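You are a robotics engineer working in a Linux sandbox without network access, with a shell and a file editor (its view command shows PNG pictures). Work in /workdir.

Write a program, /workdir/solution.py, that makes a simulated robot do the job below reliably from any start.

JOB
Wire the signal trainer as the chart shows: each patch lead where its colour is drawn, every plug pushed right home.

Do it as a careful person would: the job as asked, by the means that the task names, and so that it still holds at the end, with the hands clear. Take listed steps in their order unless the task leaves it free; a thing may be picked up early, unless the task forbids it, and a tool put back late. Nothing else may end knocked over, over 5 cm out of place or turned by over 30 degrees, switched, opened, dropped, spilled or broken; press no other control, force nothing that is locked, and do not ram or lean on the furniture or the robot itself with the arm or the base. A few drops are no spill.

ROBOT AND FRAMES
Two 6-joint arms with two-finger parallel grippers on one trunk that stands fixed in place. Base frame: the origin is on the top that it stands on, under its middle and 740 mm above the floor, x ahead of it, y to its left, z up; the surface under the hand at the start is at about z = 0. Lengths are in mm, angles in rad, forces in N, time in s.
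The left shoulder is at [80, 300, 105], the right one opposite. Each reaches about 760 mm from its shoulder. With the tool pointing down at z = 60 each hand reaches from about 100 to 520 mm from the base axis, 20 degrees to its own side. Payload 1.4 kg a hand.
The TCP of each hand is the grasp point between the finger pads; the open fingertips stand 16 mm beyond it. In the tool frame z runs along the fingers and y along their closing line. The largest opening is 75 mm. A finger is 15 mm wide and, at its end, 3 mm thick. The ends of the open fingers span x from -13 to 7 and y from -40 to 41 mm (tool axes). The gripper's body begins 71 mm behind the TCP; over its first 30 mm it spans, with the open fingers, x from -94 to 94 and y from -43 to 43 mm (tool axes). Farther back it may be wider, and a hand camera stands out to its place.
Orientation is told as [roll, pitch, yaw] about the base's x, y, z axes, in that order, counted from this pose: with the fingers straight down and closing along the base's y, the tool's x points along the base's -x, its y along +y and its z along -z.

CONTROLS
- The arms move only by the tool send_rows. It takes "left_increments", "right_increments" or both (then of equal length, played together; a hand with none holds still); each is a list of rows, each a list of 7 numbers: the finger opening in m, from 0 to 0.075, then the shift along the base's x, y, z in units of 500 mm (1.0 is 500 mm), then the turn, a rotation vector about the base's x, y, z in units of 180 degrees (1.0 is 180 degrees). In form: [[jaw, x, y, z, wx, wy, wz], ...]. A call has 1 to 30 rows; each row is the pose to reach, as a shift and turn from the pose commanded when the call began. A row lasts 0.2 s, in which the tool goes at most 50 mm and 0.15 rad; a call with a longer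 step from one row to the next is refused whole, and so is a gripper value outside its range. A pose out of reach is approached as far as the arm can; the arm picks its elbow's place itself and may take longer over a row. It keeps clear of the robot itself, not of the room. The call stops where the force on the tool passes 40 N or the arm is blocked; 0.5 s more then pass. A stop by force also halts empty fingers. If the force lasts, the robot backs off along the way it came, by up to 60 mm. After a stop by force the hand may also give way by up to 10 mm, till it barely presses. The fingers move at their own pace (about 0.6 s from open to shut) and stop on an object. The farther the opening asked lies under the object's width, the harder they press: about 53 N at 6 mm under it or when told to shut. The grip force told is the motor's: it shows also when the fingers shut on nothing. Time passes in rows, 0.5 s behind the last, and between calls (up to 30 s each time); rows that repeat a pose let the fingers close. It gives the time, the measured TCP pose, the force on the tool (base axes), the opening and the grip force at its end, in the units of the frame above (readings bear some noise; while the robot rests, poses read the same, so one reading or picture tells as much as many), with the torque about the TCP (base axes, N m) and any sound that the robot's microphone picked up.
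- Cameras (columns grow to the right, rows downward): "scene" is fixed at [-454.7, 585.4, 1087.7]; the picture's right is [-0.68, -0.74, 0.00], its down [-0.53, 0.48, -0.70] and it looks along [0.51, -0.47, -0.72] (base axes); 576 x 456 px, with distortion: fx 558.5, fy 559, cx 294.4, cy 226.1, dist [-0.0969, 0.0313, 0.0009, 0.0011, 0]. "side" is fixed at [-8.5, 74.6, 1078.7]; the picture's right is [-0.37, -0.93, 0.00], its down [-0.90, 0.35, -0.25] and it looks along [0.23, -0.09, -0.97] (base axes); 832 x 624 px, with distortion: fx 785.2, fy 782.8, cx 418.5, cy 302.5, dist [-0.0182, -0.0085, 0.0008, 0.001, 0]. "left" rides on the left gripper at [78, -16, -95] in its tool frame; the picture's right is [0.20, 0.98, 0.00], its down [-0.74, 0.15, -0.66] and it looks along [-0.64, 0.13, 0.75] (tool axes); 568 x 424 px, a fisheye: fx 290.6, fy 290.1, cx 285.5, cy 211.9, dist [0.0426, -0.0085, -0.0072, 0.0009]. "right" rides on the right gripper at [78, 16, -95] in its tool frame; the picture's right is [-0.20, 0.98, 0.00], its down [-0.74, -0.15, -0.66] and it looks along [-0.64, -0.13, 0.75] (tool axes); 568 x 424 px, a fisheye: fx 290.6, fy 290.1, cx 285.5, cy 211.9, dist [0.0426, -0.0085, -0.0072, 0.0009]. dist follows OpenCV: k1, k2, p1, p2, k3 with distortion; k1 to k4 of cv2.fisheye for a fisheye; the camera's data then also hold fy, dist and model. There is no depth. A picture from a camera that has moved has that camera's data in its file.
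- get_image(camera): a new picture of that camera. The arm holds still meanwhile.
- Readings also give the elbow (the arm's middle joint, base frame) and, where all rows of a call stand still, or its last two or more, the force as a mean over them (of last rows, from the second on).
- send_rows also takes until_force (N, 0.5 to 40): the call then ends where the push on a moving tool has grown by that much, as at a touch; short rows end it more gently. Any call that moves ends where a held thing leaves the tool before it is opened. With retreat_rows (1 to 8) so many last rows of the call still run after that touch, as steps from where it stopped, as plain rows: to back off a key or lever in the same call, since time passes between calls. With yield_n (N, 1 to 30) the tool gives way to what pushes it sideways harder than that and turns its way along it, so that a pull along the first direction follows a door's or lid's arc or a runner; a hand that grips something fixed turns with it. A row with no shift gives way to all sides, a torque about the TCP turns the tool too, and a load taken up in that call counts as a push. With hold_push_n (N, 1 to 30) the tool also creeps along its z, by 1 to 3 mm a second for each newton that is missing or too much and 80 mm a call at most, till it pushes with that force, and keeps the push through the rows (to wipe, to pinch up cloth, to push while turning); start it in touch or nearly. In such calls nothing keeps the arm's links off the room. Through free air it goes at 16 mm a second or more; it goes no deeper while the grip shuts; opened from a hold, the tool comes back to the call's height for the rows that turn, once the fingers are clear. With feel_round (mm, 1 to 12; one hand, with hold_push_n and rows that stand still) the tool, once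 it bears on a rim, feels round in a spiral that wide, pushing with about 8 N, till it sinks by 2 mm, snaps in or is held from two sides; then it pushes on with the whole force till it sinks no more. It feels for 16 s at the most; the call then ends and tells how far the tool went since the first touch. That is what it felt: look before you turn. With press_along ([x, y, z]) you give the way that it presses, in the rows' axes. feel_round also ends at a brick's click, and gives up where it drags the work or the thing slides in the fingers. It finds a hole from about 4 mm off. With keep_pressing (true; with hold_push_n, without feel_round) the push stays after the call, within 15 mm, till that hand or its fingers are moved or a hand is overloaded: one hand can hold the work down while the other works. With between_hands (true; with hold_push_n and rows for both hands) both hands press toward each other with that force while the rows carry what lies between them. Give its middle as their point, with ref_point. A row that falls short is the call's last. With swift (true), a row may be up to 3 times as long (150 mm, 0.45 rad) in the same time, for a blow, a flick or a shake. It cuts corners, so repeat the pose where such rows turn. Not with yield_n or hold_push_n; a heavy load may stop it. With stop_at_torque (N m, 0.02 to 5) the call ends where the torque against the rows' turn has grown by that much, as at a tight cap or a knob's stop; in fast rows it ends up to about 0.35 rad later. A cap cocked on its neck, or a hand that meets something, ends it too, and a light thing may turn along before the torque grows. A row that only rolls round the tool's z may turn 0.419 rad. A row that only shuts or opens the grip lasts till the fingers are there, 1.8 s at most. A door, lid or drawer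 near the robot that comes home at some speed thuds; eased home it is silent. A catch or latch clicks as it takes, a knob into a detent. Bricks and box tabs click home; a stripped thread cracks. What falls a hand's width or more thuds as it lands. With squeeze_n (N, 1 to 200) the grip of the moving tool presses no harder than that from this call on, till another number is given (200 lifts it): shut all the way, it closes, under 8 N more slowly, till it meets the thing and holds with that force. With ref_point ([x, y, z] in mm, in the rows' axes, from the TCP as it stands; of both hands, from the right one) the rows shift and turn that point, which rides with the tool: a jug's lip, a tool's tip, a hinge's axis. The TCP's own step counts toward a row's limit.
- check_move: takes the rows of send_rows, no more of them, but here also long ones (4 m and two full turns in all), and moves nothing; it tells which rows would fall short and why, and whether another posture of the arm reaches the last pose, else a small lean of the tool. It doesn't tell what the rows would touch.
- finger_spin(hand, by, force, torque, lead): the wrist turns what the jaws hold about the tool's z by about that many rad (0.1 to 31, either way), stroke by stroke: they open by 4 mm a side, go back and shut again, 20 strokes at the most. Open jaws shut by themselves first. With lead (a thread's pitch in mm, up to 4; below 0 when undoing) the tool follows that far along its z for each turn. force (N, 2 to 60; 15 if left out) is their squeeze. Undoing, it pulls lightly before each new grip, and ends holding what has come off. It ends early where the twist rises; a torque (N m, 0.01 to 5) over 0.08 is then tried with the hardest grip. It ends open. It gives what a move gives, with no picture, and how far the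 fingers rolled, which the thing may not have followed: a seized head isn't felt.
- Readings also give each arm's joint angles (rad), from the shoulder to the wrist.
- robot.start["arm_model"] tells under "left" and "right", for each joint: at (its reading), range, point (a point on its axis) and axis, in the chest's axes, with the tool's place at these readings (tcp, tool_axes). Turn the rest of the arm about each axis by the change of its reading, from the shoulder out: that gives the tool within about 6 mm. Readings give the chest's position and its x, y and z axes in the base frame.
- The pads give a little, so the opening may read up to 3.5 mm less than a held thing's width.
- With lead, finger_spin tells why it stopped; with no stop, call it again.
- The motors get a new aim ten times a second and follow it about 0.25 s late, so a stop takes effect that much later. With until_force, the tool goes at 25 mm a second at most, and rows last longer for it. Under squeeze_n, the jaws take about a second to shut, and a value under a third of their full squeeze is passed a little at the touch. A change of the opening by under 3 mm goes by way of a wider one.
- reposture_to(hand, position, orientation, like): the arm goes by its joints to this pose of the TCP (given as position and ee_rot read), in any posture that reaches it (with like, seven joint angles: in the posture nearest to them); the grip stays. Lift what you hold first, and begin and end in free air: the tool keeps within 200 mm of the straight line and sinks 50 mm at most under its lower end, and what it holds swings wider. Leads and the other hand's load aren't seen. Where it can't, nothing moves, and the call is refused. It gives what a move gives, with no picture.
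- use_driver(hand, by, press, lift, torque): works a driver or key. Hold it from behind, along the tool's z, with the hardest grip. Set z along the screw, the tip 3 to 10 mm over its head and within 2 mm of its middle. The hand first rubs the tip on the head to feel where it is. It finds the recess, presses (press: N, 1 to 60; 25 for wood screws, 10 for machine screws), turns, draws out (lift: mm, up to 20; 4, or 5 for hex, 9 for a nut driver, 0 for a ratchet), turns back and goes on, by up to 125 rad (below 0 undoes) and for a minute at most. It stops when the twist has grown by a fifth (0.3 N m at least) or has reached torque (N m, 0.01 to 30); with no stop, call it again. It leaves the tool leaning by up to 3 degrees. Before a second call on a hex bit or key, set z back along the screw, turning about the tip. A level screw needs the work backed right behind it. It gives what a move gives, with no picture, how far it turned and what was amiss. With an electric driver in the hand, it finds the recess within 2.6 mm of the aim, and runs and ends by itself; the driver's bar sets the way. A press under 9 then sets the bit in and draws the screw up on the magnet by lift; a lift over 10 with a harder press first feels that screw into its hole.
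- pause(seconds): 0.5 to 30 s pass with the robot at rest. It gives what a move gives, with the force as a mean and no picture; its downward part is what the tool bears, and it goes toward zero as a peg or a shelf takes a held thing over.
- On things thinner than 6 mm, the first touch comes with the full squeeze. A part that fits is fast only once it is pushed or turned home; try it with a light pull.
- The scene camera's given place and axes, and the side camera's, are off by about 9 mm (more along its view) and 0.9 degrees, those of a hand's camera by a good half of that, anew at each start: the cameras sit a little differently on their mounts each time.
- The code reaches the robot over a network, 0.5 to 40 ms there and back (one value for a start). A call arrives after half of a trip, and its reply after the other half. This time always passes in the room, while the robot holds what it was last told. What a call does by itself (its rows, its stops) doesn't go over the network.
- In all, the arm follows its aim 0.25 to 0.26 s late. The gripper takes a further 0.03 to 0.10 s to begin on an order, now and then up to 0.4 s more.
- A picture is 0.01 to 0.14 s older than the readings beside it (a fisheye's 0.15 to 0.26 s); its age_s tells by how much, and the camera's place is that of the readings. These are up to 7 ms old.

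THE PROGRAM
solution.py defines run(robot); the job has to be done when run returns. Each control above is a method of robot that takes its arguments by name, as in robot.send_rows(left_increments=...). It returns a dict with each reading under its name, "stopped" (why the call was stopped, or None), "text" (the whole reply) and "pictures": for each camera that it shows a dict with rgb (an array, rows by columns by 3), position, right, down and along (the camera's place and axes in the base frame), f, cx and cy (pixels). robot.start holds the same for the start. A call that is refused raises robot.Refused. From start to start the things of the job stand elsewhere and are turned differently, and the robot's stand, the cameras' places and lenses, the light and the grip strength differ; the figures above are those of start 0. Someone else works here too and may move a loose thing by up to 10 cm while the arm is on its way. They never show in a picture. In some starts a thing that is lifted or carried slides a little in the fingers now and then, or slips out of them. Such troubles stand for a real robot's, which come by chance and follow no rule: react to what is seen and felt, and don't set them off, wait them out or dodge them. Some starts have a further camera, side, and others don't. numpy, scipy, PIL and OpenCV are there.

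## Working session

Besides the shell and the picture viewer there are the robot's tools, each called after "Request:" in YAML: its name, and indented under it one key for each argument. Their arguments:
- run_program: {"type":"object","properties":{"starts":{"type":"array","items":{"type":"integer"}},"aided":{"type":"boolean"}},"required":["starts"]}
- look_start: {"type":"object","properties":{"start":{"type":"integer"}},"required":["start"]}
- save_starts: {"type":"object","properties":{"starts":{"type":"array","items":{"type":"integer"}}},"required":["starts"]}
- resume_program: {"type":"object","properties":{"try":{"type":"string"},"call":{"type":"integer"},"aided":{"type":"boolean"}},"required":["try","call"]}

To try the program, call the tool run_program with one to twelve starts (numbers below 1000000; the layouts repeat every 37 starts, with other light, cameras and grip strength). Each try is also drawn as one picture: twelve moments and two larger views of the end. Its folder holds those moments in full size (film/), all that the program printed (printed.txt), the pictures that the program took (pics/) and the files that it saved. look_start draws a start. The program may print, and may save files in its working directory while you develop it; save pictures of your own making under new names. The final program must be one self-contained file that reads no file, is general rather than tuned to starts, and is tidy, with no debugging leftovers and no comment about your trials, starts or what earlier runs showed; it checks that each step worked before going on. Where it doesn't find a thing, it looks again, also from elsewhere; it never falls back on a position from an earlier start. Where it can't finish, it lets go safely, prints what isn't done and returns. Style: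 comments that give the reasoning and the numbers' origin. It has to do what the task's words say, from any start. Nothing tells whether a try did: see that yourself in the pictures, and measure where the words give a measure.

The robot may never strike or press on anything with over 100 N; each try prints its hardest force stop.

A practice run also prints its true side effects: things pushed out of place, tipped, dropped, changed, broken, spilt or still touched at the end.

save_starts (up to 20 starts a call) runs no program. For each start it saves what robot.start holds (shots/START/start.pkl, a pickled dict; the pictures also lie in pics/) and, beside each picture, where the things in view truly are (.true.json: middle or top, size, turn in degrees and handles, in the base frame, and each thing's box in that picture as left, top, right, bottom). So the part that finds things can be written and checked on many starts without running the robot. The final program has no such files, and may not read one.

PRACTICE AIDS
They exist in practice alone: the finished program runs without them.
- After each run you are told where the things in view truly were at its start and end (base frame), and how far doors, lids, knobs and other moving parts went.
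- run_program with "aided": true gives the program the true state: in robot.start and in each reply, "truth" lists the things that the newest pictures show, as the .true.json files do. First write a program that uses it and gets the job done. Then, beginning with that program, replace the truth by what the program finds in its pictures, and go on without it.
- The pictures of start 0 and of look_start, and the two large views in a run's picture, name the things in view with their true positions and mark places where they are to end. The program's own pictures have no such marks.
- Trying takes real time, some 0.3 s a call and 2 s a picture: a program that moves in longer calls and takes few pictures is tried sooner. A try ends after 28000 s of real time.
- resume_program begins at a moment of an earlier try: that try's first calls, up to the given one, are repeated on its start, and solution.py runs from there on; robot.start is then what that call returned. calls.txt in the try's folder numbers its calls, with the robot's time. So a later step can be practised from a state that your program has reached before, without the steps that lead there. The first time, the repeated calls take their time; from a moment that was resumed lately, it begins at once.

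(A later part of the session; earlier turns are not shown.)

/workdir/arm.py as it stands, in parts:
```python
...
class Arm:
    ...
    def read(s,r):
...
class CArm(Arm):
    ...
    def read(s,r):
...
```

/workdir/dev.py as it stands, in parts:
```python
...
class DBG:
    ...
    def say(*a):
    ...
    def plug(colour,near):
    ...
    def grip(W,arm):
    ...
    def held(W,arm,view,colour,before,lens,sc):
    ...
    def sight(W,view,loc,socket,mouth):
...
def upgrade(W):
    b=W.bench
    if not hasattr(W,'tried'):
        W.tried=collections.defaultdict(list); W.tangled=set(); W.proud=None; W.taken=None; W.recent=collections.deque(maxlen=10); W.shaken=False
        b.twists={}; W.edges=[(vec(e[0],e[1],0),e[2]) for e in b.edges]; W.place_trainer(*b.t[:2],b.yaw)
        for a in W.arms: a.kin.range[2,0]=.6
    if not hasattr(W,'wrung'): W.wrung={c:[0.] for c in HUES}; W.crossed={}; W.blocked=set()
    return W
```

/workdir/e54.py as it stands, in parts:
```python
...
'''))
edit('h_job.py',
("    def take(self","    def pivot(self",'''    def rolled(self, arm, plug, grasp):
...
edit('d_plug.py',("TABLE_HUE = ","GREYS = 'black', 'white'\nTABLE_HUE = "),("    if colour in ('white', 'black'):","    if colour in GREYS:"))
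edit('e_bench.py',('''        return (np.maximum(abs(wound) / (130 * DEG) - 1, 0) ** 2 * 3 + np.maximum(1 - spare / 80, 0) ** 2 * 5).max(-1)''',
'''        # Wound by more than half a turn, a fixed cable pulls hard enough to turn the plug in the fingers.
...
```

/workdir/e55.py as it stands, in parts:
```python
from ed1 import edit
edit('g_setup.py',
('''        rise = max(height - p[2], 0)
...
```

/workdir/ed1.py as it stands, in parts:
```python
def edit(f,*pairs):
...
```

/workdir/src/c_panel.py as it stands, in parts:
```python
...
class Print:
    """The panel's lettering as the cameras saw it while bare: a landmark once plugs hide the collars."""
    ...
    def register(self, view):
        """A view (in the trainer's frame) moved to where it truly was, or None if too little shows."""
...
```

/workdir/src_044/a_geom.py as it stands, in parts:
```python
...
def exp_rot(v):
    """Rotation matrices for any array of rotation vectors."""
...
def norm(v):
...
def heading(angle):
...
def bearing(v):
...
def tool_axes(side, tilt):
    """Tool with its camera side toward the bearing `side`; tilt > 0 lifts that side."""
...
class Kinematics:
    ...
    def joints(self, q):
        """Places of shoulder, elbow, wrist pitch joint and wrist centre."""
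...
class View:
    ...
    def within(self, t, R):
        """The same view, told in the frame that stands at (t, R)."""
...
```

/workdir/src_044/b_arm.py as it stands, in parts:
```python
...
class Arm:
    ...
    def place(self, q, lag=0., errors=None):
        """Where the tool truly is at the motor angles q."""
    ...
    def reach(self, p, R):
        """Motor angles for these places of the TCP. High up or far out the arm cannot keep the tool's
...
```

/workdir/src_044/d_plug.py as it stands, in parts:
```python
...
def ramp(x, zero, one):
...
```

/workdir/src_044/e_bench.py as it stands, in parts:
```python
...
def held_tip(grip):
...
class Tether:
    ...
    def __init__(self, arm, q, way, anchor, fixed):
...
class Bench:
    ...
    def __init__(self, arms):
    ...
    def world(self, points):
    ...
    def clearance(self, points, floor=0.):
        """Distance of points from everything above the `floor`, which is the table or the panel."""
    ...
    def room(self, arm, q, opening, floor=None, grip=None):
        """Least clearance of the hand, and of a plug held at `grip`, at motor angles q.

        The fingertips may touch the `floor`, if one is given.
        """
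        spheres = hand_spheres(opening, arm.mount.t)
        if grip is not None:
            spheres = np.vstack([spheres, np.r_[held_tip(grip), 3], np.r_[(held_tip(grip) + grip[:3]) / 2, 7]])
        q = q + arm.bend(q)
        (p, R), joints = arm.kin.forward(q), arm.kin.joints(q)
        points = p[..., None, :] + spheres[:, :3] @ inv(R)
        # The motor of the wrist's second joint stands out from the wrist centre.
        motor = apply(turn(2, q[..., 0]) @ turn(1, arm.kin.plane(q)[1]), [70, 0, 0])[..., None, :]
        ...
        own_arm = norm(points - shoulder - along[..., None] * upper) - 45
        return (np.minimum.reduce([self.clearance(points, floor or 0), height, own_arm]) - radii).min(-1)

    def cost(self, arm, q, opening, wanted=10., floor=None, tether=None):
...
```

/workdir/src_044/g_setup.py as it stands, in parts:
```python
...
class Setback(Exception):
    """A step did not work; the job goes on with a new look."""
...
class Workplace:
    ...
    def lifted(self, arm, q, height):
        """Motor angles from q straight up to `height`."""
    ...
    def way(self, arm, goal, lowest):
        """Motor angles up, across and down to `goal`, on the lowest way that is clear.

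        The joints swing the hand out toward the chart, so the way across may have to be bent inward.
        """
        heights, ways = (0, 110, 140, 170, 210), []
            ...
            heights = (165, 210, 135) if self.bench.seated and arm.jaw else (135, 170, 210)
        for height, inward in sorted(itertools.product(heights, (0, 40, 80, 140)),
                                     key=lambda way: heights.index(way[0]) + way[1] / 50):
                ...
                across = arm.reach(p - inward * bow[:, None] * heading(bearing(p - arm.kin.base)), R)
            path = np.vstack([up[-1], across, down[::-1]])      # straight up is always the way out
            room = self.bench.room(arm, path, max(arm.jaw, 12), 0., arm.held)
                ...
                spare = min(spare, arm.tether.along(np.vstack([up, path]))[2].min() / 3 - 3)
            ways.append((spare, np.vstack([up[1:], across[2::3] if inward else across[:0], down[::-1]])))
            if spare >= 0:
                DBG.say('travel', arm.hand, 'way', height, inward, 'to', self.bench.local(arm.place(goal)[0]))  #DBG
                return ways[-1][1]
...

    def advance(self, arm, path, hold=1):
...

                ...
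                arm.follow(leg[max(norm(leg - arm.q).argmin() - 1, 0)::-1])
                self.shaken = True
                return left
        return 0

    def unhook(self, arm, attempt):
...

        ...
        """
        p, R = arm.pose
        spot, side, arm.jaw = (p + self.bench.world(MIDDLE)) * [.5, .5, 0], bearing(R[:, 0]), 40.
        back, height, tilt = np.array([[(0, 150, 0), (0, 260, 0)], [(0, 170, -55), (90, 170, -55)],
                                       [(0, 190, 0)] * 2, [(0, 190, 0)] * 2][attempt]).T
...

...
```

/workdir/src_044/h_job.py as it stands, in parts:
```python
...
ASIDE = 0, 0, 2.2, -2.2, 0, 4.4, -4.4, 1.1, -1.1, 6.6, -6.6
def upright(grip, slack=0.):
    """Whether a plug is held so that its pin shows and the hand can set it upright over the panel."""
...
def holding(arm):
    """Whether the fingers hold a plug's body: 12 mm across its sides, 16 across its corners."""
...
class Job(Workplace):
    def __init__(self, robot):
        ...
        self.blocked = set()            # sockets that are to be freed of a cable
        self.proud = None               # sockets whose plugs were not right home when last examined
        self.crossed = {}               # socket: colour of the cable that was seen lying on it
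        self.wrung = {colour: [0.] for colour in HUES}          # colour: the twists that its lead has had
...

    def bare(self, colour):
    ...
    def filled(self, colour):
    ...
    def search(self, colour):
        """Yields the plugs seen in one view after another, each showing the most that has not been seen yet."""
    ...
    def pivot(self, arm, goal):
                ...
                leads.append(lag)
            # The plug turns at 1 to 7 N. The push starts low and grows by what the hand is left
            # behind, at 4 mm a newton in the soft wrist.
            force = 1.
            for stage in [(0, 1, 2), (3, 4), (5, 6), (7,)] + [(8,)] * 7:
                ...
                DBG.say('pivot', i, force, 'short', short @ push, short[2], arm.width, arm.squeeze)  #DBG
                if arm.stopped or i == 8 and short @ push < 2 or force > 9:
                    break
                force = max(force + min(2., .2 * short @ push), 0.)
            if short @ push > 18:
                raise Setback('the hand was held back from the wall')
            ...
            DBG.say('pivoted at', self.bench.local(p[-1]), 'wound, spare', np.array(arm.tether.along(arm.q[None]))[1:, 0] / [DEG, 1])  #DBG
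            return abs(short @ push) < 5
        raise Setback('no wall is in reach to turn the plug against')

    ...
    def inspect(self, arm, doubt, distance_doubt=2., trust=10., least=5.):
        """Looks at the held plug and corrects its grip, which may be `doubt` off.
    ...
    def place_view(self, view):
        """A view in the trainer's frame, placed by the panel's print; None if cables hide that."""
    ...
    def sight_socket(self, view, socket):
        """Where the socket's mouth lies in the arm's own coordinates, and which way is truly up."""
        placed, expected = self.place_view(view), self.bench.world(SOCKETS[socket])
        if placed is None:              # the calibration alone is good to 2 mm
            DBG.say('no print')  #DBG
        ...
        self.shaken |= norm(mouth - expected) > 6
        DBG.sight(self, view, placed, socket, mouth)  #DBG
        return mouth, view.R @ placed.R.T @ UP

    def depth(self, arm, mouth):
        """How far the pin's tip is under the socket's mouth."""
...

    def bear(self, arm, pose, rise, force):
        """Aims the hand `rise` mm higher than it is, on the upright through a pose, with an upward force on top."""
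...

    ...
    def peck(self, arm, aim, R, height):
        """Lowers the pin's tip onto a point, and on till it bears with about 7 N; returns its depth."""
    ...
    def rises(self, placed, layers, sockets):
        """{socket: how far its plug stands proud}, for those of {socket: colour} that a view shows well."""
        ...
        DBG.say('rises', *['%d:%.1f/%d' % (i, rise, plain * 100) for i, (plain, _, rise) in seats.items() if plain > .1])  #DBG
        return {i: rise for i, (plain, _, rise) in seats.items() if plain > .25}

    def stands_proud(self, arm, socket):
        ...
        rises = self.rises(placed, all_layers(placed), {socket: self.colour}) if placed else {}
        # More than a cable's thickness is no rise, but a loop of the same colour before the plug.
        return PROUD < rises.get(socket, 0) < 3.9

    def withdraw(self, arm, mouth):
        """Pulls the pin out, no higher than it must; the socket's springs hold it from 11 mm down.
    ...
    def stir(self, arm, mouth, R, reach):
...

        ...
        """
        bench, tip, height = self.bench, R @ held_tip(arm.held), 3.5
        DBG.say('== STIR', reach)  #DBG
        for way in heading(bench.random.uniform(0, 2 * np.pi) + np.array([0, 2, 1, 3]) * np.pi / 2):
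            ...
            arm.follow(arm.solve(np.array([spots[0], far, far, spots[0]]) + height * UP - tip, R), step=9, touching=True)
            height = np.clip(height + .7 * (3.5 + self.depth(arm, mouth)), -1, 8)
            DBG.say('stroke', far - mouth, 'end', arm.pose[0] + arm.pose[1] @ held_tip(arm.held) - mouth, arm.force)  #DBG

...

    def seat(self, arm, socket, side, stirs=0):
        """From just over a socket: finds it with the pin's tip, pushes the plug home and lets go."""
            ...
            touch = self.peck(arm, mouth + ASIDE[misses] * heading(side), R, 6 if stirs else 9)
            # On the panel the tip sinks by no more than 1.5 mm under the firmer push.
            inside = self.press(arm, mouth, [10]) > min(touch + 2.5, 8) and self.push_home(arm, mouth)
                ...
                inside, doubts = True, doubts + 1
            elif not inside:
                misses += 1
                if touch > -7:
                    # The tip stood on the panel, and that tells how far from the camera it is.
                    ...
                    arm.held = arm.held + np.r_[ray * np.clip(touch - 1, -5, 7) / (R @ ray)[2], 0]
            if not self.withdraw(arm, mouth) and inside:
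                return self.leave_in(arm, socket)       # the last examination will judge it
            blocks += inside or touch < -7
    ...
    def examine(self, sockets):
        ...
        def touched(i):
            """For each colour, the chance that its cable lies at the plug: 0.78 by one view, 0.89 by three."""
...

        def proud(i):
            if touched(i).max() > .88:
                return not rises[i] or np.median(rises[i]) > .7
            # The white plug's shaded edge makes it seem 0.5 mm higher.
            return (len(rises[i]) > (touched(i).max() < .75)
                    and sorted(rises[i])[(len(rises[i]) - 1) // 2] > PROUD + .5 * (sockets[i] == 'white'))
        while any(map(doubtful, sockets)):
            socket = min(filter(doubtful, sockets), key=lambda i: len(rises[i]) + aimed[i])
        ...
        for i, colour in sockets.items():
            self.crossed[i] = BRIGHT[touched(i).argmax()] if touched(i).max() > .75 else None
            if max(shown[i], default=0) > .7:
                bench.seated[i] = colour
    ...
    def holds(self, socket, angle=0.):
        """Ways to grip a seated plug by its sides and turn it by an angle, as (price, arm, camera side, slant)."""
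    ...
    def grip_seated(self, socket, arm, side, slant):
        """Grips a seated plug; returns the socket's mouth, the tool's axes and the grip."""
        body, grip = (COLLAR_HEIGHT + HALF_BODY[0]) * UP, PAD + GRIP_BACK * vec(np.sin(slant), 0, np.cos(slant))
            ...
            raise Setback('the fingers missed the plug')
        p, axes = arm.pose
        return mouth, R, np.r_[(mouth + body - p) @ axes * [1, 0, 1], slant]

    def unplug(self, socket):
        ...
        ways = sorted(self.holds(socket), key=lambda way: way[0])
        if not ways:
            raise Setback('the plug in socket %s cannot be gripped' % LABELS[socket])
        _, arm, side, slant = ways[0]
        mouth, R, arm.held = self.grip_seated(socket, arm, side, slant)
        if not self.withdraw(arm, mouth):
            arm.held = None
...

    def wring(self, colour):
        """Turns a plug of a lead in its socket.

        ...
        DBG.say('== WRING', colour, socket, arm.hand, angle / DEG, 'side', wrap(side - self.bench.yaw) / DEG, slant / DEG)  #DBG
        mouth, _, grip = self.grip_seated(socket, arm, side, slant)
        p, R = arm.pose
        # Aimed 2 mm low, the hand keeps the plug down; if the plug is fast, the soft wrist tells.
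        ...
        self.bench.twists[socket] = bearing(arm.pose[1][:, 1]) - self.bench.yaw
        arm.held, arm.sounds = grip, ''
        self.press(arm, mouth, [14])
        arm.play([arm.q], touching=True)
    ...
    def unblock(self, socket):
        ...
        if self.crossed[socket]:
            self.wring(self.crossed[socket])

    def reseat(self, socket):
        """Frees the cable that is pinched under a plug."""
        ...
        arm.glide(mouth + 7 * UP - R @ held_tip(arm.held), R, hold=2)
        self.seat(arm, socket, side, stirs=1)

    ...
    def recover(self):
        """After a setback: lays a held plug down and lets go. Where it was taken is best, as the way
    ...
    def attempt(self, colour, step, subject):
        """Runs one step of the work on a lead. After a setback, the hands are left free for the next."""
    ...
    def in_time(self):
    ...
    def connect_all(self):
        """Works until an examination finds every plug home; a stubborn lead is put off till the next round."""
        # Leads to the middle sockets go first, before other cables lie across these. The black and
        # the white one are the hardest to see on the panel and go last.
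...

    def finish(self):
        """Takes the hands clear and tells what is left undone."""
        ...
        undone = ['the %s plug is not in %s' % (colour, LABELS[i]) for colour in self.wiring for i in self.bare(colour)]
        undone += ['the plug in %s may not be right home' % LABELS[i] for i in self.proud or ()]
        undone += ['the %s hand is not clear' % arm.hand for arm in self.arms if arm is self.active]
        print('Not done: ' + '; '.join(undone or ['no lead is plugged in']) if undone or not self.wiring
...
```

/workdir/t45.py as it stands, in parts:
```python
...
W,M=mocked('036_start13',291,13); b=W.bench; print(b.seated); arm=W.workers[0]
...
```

View /workdir/v/a.png

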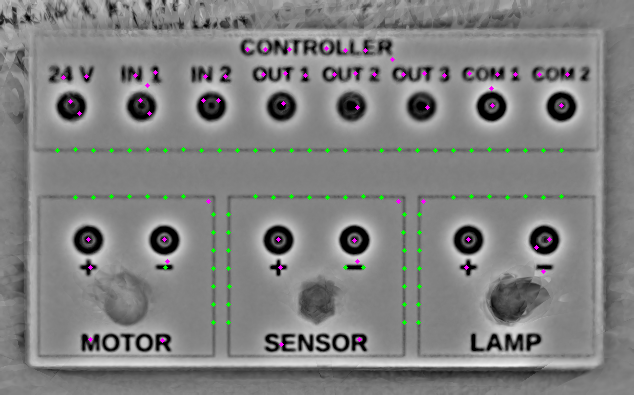

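```bash
cd /workdir && cat > e2.py <<'E'
from ed1 import edit
edit('e_bench.py',('''        return (np.minimum.reduce([self.clearance(points, floor or 0), height, own_arm]) - radii).min(-1)
''','''        hand = (np.minimum.reduce([self.clearance(points, floor or 0), height, own_arm]) - radii).min(-1)
        return np.minimum(hand, self.clearance(joints[..., 1, :]) - 50)     # a folded arm's elbow swings back
'''),('''        """Least clearance of the hand, and of a plug held at `grip`, at motor angles q.''','''        """Least clearance of hand and elbow, and of a plug held at `grip`, at motor angles q.'''))
edit('g_setup.py',('''        The joints swing the hand out toward the chart, so the way across may have to be bent inward.
''','''        The joints swing the hand out toward the chart and the wrist swings it toward the cameras'
        pole, so the way across may have to be bowed: toward the arm's base or away from the pole.
'''),('''        for height, inward in sorted(''','''            path = np.vstack([up[-1], across''','''        for height, bow in sorted(itertools.product(heights, (0, -40, 45, -80, 90, -140)),
                                  key=lambda way: heights.index(way[0]) + abs(way[1]) / 50):
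            up, down = (self.lifted(arm, q, max(height, lowest)) for q in (arm.q, goal))
            across = np.linspace(up[-1], down[-1], 25)[1:-1]
            if bow:
                (p, R), swell = arm.place(across), np.sin(np.arange(1, 24) * np.pi / 24) ** .6
                across = arm.reach(p + bow * swell[:, None] * heading(bearing(p - arm.kin.base * (bow < 0))), R)
'''),('across[2::3] if inward else','across[2::3] if bow else'),("'way', height, inward,","'way', height, bow,"))
edit('h_job.py',
('''            # The plug turns at 1 to 7 N. The push starts low and grows by what the hand is left
            # behind, at 4 mm a newton in the soft wrist.
''','''            # The plug turns at 1 to 5 N; more would force the pin over the wall's edge. The push
            # starts low and grows by what the hand is left behind, at 4 mm a newton in the soft wrist.
'''),
('''short @ push < 2 or force > 9:
                    break
                force = max(force + min(2., .2 * short @ push), 0.)
''','''(short @ push < 2 or force == 5.5):
                    break
                force = np.clip(force + min(2., .2 * short @ push), 0, 5.5)
'''),
('''            return abs(short @ push) < 5
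''','''            return abs(short @ push) < 5 and force > 1.2
'''),
('''        placed, expected = self.place_view(view), self.bench.world(SOCKETS[socket])
''','''        DBG.sight(''','''        bench, expected = self.bench, self.bench.world(SOCKETS[socket])
        placed = self.place_view(view) or self.print.register(self.print.search(view.within(bench.t, bench.R)))
        if placed is None:              # the calibration alone is good to 2 mm
            DBG.say('no print')  #DBG
            return expected, UP
        mouth = view.t + view.R @ placed.R.T @ (SOCKETS[socket] - placed.t)
        self.shaken |= norm(mouth - expected) > 6
        if norm(mouth - expected) > 20:
            raise Setback('the trainer has been moved')
'''),
('''    def bear(self''','''    def felt(self, arm, mouth):
        """The socket's mouth and the tool's axes as they are while the pin is in it."""
        p, R = arm.pose
        return np.r_[(p + R @ held_tip(arm.held))[:2], mouth[2]], R

    def bear(self'''),
('''arm.held), 3.5
''','''arm.held), 2.5
'''),('''height + .7 * (3.5 + self.depth(arm, mouth)), -1, 8)''','''height + .7 * (2.5 + self.depth(arm, mouth)), -1, 6)'''),
('''    def seat(self''','''            # On the panel the tip sinks''','''    def seat(self, arm, socket, side, felt=None):
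        """From just over a socket: finds it with the pin's tip, pushes the plug home and lets go.

        Where the pin has just been in the socket, the place it has `felt` is better than any picture.
        """
        distance_doubt, misses, blocks, doubts, stirs = 2., 0, 0, 0, int(bool(felt))
        while misses < len(ASIDE):
            if felt and holding(arm):
                (mouth, R), aside = felt, 0
            else:
                # Against the white panel, a faint outline of the white plug is seldom the true one.
                view, outline = self.inspect(arm, np.array([2, .6, 2, 4 * DEG]), distance_doubt,
                                             30. if misses < 2 else 20., 22. if self.colour == 'white' else 5.)
                if not upright(arm.held, 6 * DEG) or outline < 4 and self.colour not in GREYS:
                    raise Setback('the plug turned in the fingers')
                mouth, up = self.sight_socket(view, socket)
                R, aside = exp_rot(np.cross(UP, up)) @ tool_axes(side, -arm.held[3]), ASIDE[misses]
            arm.sounds = ''
            touch = self.peck(arm, mouth + aside * heading(side), R, 6 if stirs else 9)
'''),
('''            elif not inside:
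                misses += 1
''','''            elif not inside:
                misses += not felt
'''),
('''            if not self.withdraw(arm, mouth) and inside:
''','''            mouth, R = (felt := inside and self.felt(arm, mouth)) or (mouth, R)
            if not self.withdraw(arm, mouth) and inside:
'''),
('''            return (len(rises[i]) > (touched''','''        while any(map(doubtful''','''            return (len(rises[i]) > (touched(i).max() < .75)
                    and sorted(rises[i])[(len(rises[i]) - 1) // 3] > PROUD + .5 * (sockets[i] == 'white'))
'''),
('''            if touched(i).max() > .88:
                return not rises[i] or np.median(rises[i]) > .7
''','''            if touched(i).max() > .88:
                return not rises[i] or np.median(rises[i]) > (.8 if self.mended[i] < 2 else PROUD)
'''),
('''        return {i: rise for i, (plain, _, rise) in seats.items() if plain > .25}
''','''        # Much more than a cable's thickness is no rise, but a loop of the same colour before the plug.
        return {i: rise for i, (plain, _, rise) in seats.items() if plain > .25 and rise < 5.5}
'''),
('''        # More than a cable's thickness is no rise, but a loop of the same colour before the plug.
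        return PROUD < rises.get(socket, 0) < 3.9
''','''        return PROUD + .5 * (self.colour == 'white') < rises.get(socket, 0) < 3.9
'''),
('''            self.crossed[i] = BRIGHT[touched(i).argmax()] if touched(i).max() > .75 else None
''','''            # The black cable does not show against a collar; only the white lead comes after it.
            self.crossed[i] = (BRIGHT[touched(i).argmax()] if touched(i).max() > .75
                               else 'black' if colour == 'white' else None)
'''),
('''        """Grips a seated plug; returns the socket's mouth, the tool's axes and the grip."""''','''        """Grips a seated plug; returns the socket's mouth and the grip."""'''),
('''        p, axes = arm.pose
        return mouth, R, np.r_[(mouth + body - p) @ axes * [1, 0, 1], slant]
''','''        p, R = arm.pose
        return mouth, np.r_[(mouth + body - p) @ R * [1, 0, 1], slant]
'''),
('''        mouth, R, arm.held = self.grip_seated(socket, arm, side, slant)
''','''        mouth, arm.held = self.grip_seated(socket, arm, side, slant)
        mouth, R = self.felt(arm, mouth)
'''),
('''    def wring(self, colour):
''','''        if not ways:
            raise Setback('no plug of the %s lead''','''    def wring(self, crossed):
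        """Turns a plug of the lead whose cable lies on a socket, best the nearer one.

        A twisted lead lies down on the panel in a loop that springs back whenever it is swept
        aside; with another twist, the loop lies elsewhere.
        """
        colour = self.crossed[crossed]
        twists = self.wrung[colour]
        ways = [(price + norm(SOCKETS[socket] - SOCKETS[crossed]) / 12 + abs(twists[-1] + angle)
                 + 8 * ramp(abs(twists[-1] + angle - np.array(twists)), 120 * DEG, 0).sum(), socket, angle, *way)
                for socket in self.filled(colour) for angle in np.array([-120, -90, -60, 60, 90, 120]) * DEG
                for price, *way in self.holds(socket, angle)]
'''),
('''        mouth, _, grip = self.grip_seated(socket, arm, side, slant)
''','''        mouth, grip = self.grip_seated(socket, arm, side, slant)
'''),
('''        arm.held, arm.sounds = grip, \'\'
''','''        self.checked.discard(socket)
        arm.held, arm.sounds = grip, \'\'
'''),
('''            self.wring(self.crossed[socket])

''','''            self.wring(socket)

'''),
('''        self.seat(arm, socket, side, stirs=1)''','''        self.seat(arm, socket, side, (mouth, R))'''),
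('''        self.proud = None               # sockets whose plugs were not right home when last examined
''','''        self.checked = set()            # sockets whose plugs have been seen right home since they were touched
        self.mended = collections.Counter()             # socket: how often its plug was seated anew
'''),
('''            self.shaken = True
            self.recover()
''','''            self.shaken = True
            self.checked.clear()
            self.recover()
'''),
('''        # Leads to the middle sockets go first''','''    def finish(''','''        # Leads go first whose sockets lie where the others' slack will fall: in the middle of the
        # back row if one arm works from straight ahead, of the front row if two work from the sides.
        # The black and the white one are the hardest to see on the panel and go last.
        heap = vec(-15 if len(self.workers) == 1 else -67, 0, TOP)
        order = sorted(self.wiring, key=lambda colour: (
            GREYS.index(colour) if colour in GREYS else -1, norm(SOCKETS[list(self.wiring[colour])] - heap).sum()))
        sockets = {socket: colour for colour in order for socket in self.wiring[colour]}
        for patience in range(5, 100, 4):
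            for colour in order:
                while self.bare(colour) and self.failures[colour] < patience and self.in_time():
                    tangled = colour in self.tangled and self.filled(colour)
                    self.attempt(colour, self.rehang if tangled else self.connect, colour)
                    while self.blocked:
                        self.attempt(colour, self.unblock, self.blocked.pop())
            if len(self.bench.seated) == len(sockets):
                unchecked = {socket: colour for socket, colour in sockets.items() if socket not in self.checked}
                proud = self.attempt(order[0], self.examine, unchecked)
                if proud is not None:
                    self.checked |= self.bench.seated.keys() - proud
                    if all(socket in self.checked or socket in proud and self.mended[socket] > 6 for socket in sockets):
                        return
                for socket in proud or ():
                    if self.mended[socket] and self.crossed[socket] and self.in_time():
                        self.attempt(sockets[socket], self.wring, socket)
                    if self.in_time():
                        self.mended[socket] += 1
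                        self.attempt(sockets[socket], self.reseat, socket)
            if not self.in_time():
                return

'''),
('''        undone += ['the plug in %s may not be right home' % LABELS[i] for i in self.proud or ()]
''','''        undone += ['the plug in %s was not seen right home' % LABELS[i] for i in self.bench.seated.keys() - self.checked]
'''),
)
E
python3 e2.py && python3 - <<'E'
import re
s=open('/workdir/dev.py').read()
s=s.replace("    return W\n","    if not hasattr(W,'checked'): W.checked=set(); W.mended=collections.Counter()\n    if isinstance(W.print.marks,np.ndarray):\n        P=W.print; Q=Print.__new__(Print); Q.plan=lambda v:np.ma.array(P.ink); Print.__init__(Q,[0]); del Q.plan; W.print=Q\n    return W\n")
open('/workdir/dev.py','w').write(s)
E
python3 --version; sed -n '/def seat(/,/def insert(/p' src/h_job.py; cat t45.py t66.py; wc -l mock.py
```

```text
Python 3.13.15
    def seat(self, arm, socket, side, felt=None):
        """From just over a socket: finds it with the pin's tip, pushes the plug home and lets go.

        Where the pin has just been in the socket, the place it has `felt` is better than any picture.
        """
        distance_doubt, misses, blocks, doubts, stirs = 2., 0, 0, 0, int(bool(felt))
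        while misses < len(ASIDE):
            if felt and holding(arm):
                (mouth, R), aside = felt, 0
            else:
                # Against the white panel, a faint outline of the white plug is seldom the true one.
                view, outline = self.inspect(arm, np.array([2, .6, 2, 4 * DEG]), distance_doubt,
                                             30. if misses < 2 else 20., 22. if self.colour == 'white' else 5.)
                if not upright(arm.held, 6 * DEG) or outline < 4 and self.colour not in GREYS:
                    raise Setback('the plug turned in the fingers')
                mouth, up = self.sight_socket(view, socket)
                R, aside = exp_rot(np.cross(UP, up)) @ tool_axes(side, -arm.held[3]), ASIDE[misses]
            arm.sounds = ''
            touch = self.peck(arm, mouth + aside * heading(side), R, 6 if stirs else 9)
            # On the panel the tip sinks by no more than 1.5 mm under the firmer push.
            inside = self.press(arm, mouth, [10]) > min(touch + 2.5, 8) and self.push_home(arm, mouth)
            if 'snap' in arm.sounds:
                if not self.stands_proud(arm, socket) or doubts == 2:
                    return self.leave_in(arm, socket)
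                DBG.say('== PROUD', self.colour, socket)  #DBG
                arm.grip(0.)
                inside, doubts = True, doubts + 1
            elif not inside:
                misses += not felt
                if touch > -7:
                    # The tip stood on the panel, and that tells how far from the camera it is.
                    ray, distance_doubt = unit(held_tip(arm.held) - arm.camera()[0]), .2
                    arm.held = arm.held + np.r_[ray * np.clip(touch - 1, -5, 7) / (R @ ray)[2], 0]
            mouth, R = (felt := inside and self.felt(arm, mouth)) or (mouth, R)
            if not self.withdraw(arm, mouth) and inside:
                return self.leave_in(arm, socket)       # the last examination will judge it
            blocks += inside or touch < -7
            if blocks > 3:
                self.blocked.add(socket)
                break
            if inside or touch < -7 or misses % 4 == 3:
                self.stir(arm, mouth, R, (20, 30, 40)[stirs % 3])
                distance_doubt, stirs = 2., stirs + 1
            # Once a cable has been in the way, the plug stays low, where it cannot get over it again.
            arm.glide(mouth + (7 if stirs else 20) * UP - R @ held_tip(arm.held), R, hold=2)
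        raise Setback('the plug did not go into socket %s' % LABELS[socket])

    def insert(self, arm, socket):
from mock import *
W,M=mocked('036_start13',291,13); b=W.bench; print(b.seated); arm=W.workers[0]
import traceback
def T(name,f):
    t=time.time(); n=DBG.robot.n; t0=M.t
    try: r=f()
    except Setback as e: r=e
    print(name,repr(r)[:80],'calls',DBG.robot.n-n,'sim %.0f cpu %.1f'%(M.t-t0,time.time()-t))
W.colour='yellow'
T('locate',W.locate_trainer)
T('examine',lambda:W.examine({3:'yellow'})); b.seated[3]='yellow'
for k in range(4): T('unhook',lambda:W.unhook(arm,k))
M.heard='snap'
T('reseat',lambda:W.reseat(3)); T('recover',W.recover); b.seated.pop(3,None)
W.examine=lambda s:[]
T('rehang',lambda:W.rehang('yellow')); T('recover',W.recover)
W.colour='red'; T('connect',lambda:W.connect('red')); T('recover',W.recover); T('finish',W.finish)
from mock import *
for run,st in (('041_start0',0),('041_start15',15),('041_start22',22)):
    ck=sorted(int(f.split('_')[-1][:-4]) for f in glob.glob(f'/workdir/runs/{run}/ck_*'))[-1]
    W,M=mocked(run,ck,st); b=W.bench; print(run,len(b.seated))
    for c in W.wiring:
        t=time.time(); print(' ',c,{s:[a for a in (0,-100,-60,60,100) if list(W.holds(s,a*DEG))] for s in W.wiring[c]},round(time.time()-t,1))
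def T(name,f):
    t=time.time(); n=DBG.robot.n; t0=M.t
    try: r=f()
    except Setback as e: r=e
    print(name,repr(r)[:80],'calls',DBG.robot.n-n,'sim %.0f cpu %.1f'%(M.t-t0,time.time()-t))
W.colour='red'
for k in range(4): T('wring',lambda:W.wring('yellow')); print(np.array(W.wrung['yellow'])/DEG)
T('unblock',lambda:W.unblock(10))
os.system('grep -a "WRING\|BUG\|EXAM" log.txt')
27 mock.py
```

```bash
cd /workdir && wc -l src/*.py && cat build.py && cat res.sh && cat dev.py | head -150
```

```text
   226 src/a_geom.py
   183 src/b_arm.py
   177 src/c_panel.py
   237 src/d_plug.py
   385 src/e_bench.py
    85 src/f_chart.py
   310 src/g_setup.py
   927 src/h_job.py
  2530 total
import glob,sys
def source(): return ''.join(open(f).read() for f in sorted(glob.glob('/workdir/src/*.py')))
if __name__=='__main__': open('/workdir/solution.py','w').write(source())
#!/bin/bash
# usage: res.sh run call [python lines]   (no args: whole run)
if [ -z "$1" ]; then printf "import sys\nsys.path.insert(0,'/workdir')\nfrom dev import *\n" > /workdir/solution.py; exit; fi
cat > /workdir/solution.py <<F
import sys
sys.path.insert(0,'/workdir')
from dev import *
def run(robot):
    W=DBG.load(robot,'/workdir/runs/$1/ck_$2.pkl')
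    for a in W.arms: a.tether=None
    ${3:-W.connect_all()}
F
import glob,pickle,os,json,time
for _f in sorted(glob.glob('/workdir/src/*.py')): exec(compile(open(_f).read(),_f,'exec'))
np.set_printoptions(precision=1,suppress=True,linewidth=170)
from mont import mont
class Fake:
    def __init__(s,start): s.start=start
def draw_box(im,view,m,A,k=1,o=(0,0),col=(255,0,255)):
    P=lambda p:tuple(np.round(((view.project(m+A@np.array(p,float))-o+.5)*k-.5)*16).astype(int).tolist())
    for a in(-1,1):
        for b in(-1,1):
            for p,q in(((-13,6*a,6*b),(13,6*a,6*b)),((13*a,-6,6*b),(13*a,6,6*b)),((13*a,6*b,-6),(13*a,6*b,6))): cv2.line(im,P(p),P(q),col,1,cv2.LINE_AA,4)
    cv2.circle(im,P((TIP,0,0)),24,col,-1,cv2.LINE_AA,4)
def crop(view,uv,k=3,r=45):
    o=np.round(uv).astype(int)-r; im=cv2.warpAffine(view.rgb,np.array([[1.,0,-o[0]],[0,1,-o[1]]]),(2*r,2*r)); return cv2.resize(im,None,fx=k,fy=k,interpolation=cv2.INTER_CUBIC),o
def crop_box(view,m,A,k=3,r=45):
    im,o=crop(view,view.project(m+A[:,0]*6),k,r); draw_box(im,view,m,A,k,o); return im[...,::-1]
class Counted:
    """counts calls so that checkpoints can be resumed"""
    def __init__(s,robot,n=0): s._r=robot; s.n=n; s.start=robot.start; s.Refused=robot.Refused; s.truth=None; s.t=0
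    def __getattr__(s,k):
        f=getattr(s._r,k)
        def g(**kw):
            s.n+=1; t0=time.time(); r=f(**kw); DBG.spent[int(k=='get_image')]+=time.time()-t0
            if 'truth' in r and r['truth']: s.truth=r['truth']
            s.t=r.get('time',s.t)
            if r.get('stopped'): DBG.say('   STOP',r['stopped'][:80])
            for key in r:
                if 'sound' in key or 'heard' in key or 'reach' in key: DBG.say('   ',key,str(r[key])[:90])
            return r
        return g
def slim(v):
    w=copy.copy(v); w.picture=None; w.hand=v.arm.hand; w.white=v.arm.white; w.cam=v.arm.camera(); w.arm=None; w.sight=None; w.rgb=cv2.imencode('.png',v.rgb)[1]; return w
def unslim(w):
    v=copy.copy(w); v.rgb=cv2.imdecode(w.rgb,1)
    class A: white=w.white; camera=staticmethod(lambda:w.cam)
    v.arm=A; v.sight=open_sight(v); return v
class DBG:
    robot=None; read=[]; gauge={}; spent=np.zeros(2); t0=time.time()
    @staticmethod
    def begin(robot): DBG.robot=Counted(robot); return DBG.robot
    @staticmethod
    def say(*a):
        if DBG.robot: print(f'[{DBG.robot.n}]',*[round(float(x),2) if isinstance(x,(float,np.floating)) else x for x in a],file=open('log.txt','a'),flush=True)
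    @staticmethod
    def record(*a):
        if DBG.robot: pickle.dump((DBG.robot.n,)+a,open('data.pkl','ab'))
    @staticmethod
    def look(W,v):
        v.call=DBG.robot.n; v.truth=DBG.robot.truth; DBG.record('view',slim(v),W.bench.t,W.bench.yaw,W.bench.chart,dict(W.bench.seated))
    @staticmethod
    def check(W,tag):
        if W.robot.t>CAP or open('log.txt').read().count('] BUG')>2 or W.robot.t>600 and not W.bench.seated: DBG.say('== CAP',len(W.bench.seated)); raise Cap()
        r=W.robot; W.robot=None; keep=W.recent; W.recent=collections.deque(maxlen=10)
        for a in W.arms: a.robot=None
        import gzip
        pickle.dump((W,r.n),gzip.open(f'ck_{r.n}.pkl','wb',1)); DBG.say('CHECKPOINT',tag,'t',r.t,'wall',time.time()-DBG.t0,'moves,pics',DBG.spent,'cpu',time.process_time()); W.robot=r; W.recent=keep
        for a in W.arms: a.robot=r
    @staticmethod
    def load(robot,f):
        import gzip
        W,n=pickle.load(gzip.open(f,'rb')); DBG.robot=W.robot=Counted(robot,n)
        for a in W.arms: a.robot=W.robot
        return upgrade(W)
    @staticmethod
    def plug(colour,near):
        T=[t for t in DBG.robot.truth or [] if t['name']==colour+' banana plug']
        if T: t=min(T,key=lambda t:norm(near-t['centre'])); return np.array(t['centre']),t['tilt'],t['yaw']
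    @staticmethod
    def plugs(W,view,colour,found):
        if not DBG.robot or view.t is None: return
        fresh=getattr(view,'call',-1)==DBG.robot.n
        if fresh: DBG.say('plugs',colour,*[show(W,f) for f in found if f[0]>.35])
        for i,(q,x,sure,*_) in enumerate(found):
            q=[q]
            if fresh and q[0]>.4: cv2.imwrite(f'close_{DBG.robot.n:03d}_{i}.png',crop_box(view,x[:3],plug_axes(x),2,55))
            t=DBG.plug(colour,x[:3]) if fresh and q[0]>.75 else None
            if t and norm(t[0]-x[:3])<30: DBG.gauge[view.arm.hand]=(x[:3]+4.5*plug_axes(x)[:,0]-t[0])*[1,1,0]
    @staticmethod
    def snap(W,arm):
        arm.send([arm.q+arm.lag],touching=True,hold=0) if 0 else None
        v=W.look(arm); DBG.say('snap')
    @staticmethod
    def box(view,pose,tag):
        if DBG.robot: cv2.imwrite(f'{tag}_{DBG.robot.n:03d}.png',crop_box(view,pose[:3],plug_axes(pose),2,55))
    @staticmethod
    def outside(W):
        for k in ('side','scene'):
            if k in W.robot.start['pictures']: W.robot.get_image(camera=k)
        DBG.say('outside')
    @staticmethod
    def trial(W):
        if int(W.bench.t[1])%2: return
        def show():
            arm=W.active; arm.jaw=SHUT; W.look_at(arm,W.bench.world(vec(-40,50,TOP)),(250,280),185,tilts=(-15,0,15)); DBG.say('trial view')
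        show(); W.attempt('yellow',W.wring,'yellow'); show()
    shots=0
    @staticmethod
    def snag(W,arm,left,legs):
        DBG.say('== SNAG',left,legs,arm.stopped or '',((abs(arm.aim-arm.q)-PLAY)*1e3).round(),'tcp',W.bench.local(arm.pose[0]).round(),'F',arm.force)
        if DBG.shots<8: DBG.shots+=1; DBG.outside(W)
    @staticmethod
    def setback(W,e):
        if not isinstance(e,Setback): DBG.say('BUG',traceback.format_exc()[-900:])
        DBG.say('SETBACK',e); DBG.outside(W)
    @staticmethod
    def stuck(W,arm,mouth):
        v=W.look(arm); t=DBG.plug(W.colour,mouth); DBG.say('STUCK',t and (t[0][2],t[1]))
        cv2.imwrite(f'stuck_{DBG.robot.n:03d}.png',crop(v,v.project(mouth+8*UP),2,60)[0][...,::-1])
    @staticmethod
    def grip(W,arm):
        v=W.look(arm); T=true_grip(arm,W.colour,arm.held[3]); F=lambda g:'%s %.0f'%(g[:3],g[3]/DEG)
        DBG.say('taken',F(arm.held),*(['truth',F(T)] if T is not None else [])); DBG.record('taken',W.colour,arm.held,T)
    @staticmethod
    def held(W,arm,view,colour,before,lens,sc):
        g=arm.held; T=true_grip(arm,colour,g[3])
        F=lambda g:'%s %.0f'%(g[:3],g[3]/DEG)
        DBG.say('held',F(before),'->',F(g),'sc %.0f far %.0f@%.0f'%sc,'w',arm.width,*(['truth',F(T)] if T is not None else []))
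        DBG.record('held',colour,before,g,T)
        cv2.imwrite(f'held_{DBG.robot.n:03d}.png',crop_box(lens,*held_plug(g),2,55))
    @staticmethod
    def sight(W,view,loc,socket,mouth):
        arm=view.arm; t,M=arm.camera(); R=loc.R@M.T; p=loc.t-R@t; tip=p+R@(PAD if arm.held is None else held_tip(arm.held))
        DBG.say('sight',socket,'tip-hole',tip-SOCKETS[socket],'mouth-kin',mouth-W.bench.world(SOCKETS[socket]))
    @staticmethod
    def home(W,arm,colour,socket):
        if not DBG.robot.truth: return
        v=W.look(arm); loc=W.print.register(v.within(W.bench.t,W.bench.R))
        if loc is None: DBG.say('home: no print'); return
        t,M=arm.camera(); R=loc.R@M.T; p=loc.t-R@t; u=-UP@R; m=(SOCKETS[socket]+13*UP-p)@R; g=np.r_[m,np.arctan2(u[0],u[2])]
        DBG.say('HOME grip',m,round(g[3]/DEG),'side',round(u[1]/DEG),'tip err',held_tip(arm.held)-m-TIP*u)
        DBG.record('home',colour,g)
        cv2.imwrite(f'home_{DBG.robot.n:03d}.png',crop_box(v.at(t,M),*held_plug(g),2,55))
def true_grip(arm,colour,near=0.):
    p,R=arm.pose; t=DBG.plug(colour,p); G=DBG.gauge.get(arm.hand)
    if t is None or G is None or norm(t[0]+G-p)>50: return None
    s=np.arange(-120,120,.25)*DEG; u=vec(np.sin(s),0,np.cos(s))@R.T; e=abs(np.degrees(np.arccos(-u[:,2]))-t[1])+.02*abs(s-near)/DEG
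    i=e.argmin(); m=(t[0]+G-4.5*u[i]-p)@R
    return np.r_[m,s[i]]
def records(run):
    f=open(run+'/data.pkl','rb'); out=[]
    while True:
        try: out.append(pickle.load(f))
        except EOFError: return out
def show(W,f):
    q,x,sure,*_=f; return 'q%.2f%s %s %.0f'%(q,'!'*bool(sure),W.bench.local(x[:3]).round().astype(int),wrap(x[3]-W.bench.yaw)/DEG)+(' d%.0f r%.0f'%tuple(x[4:]/DEG) if abs(x[4:]).max()>.08 else '')
def load_ck(f):
    import gzip
    W=pickle.load(gzip.open(f,'rb'))[0]
    for a in W.arms: a.tether=None
    return upgrade(W)
```

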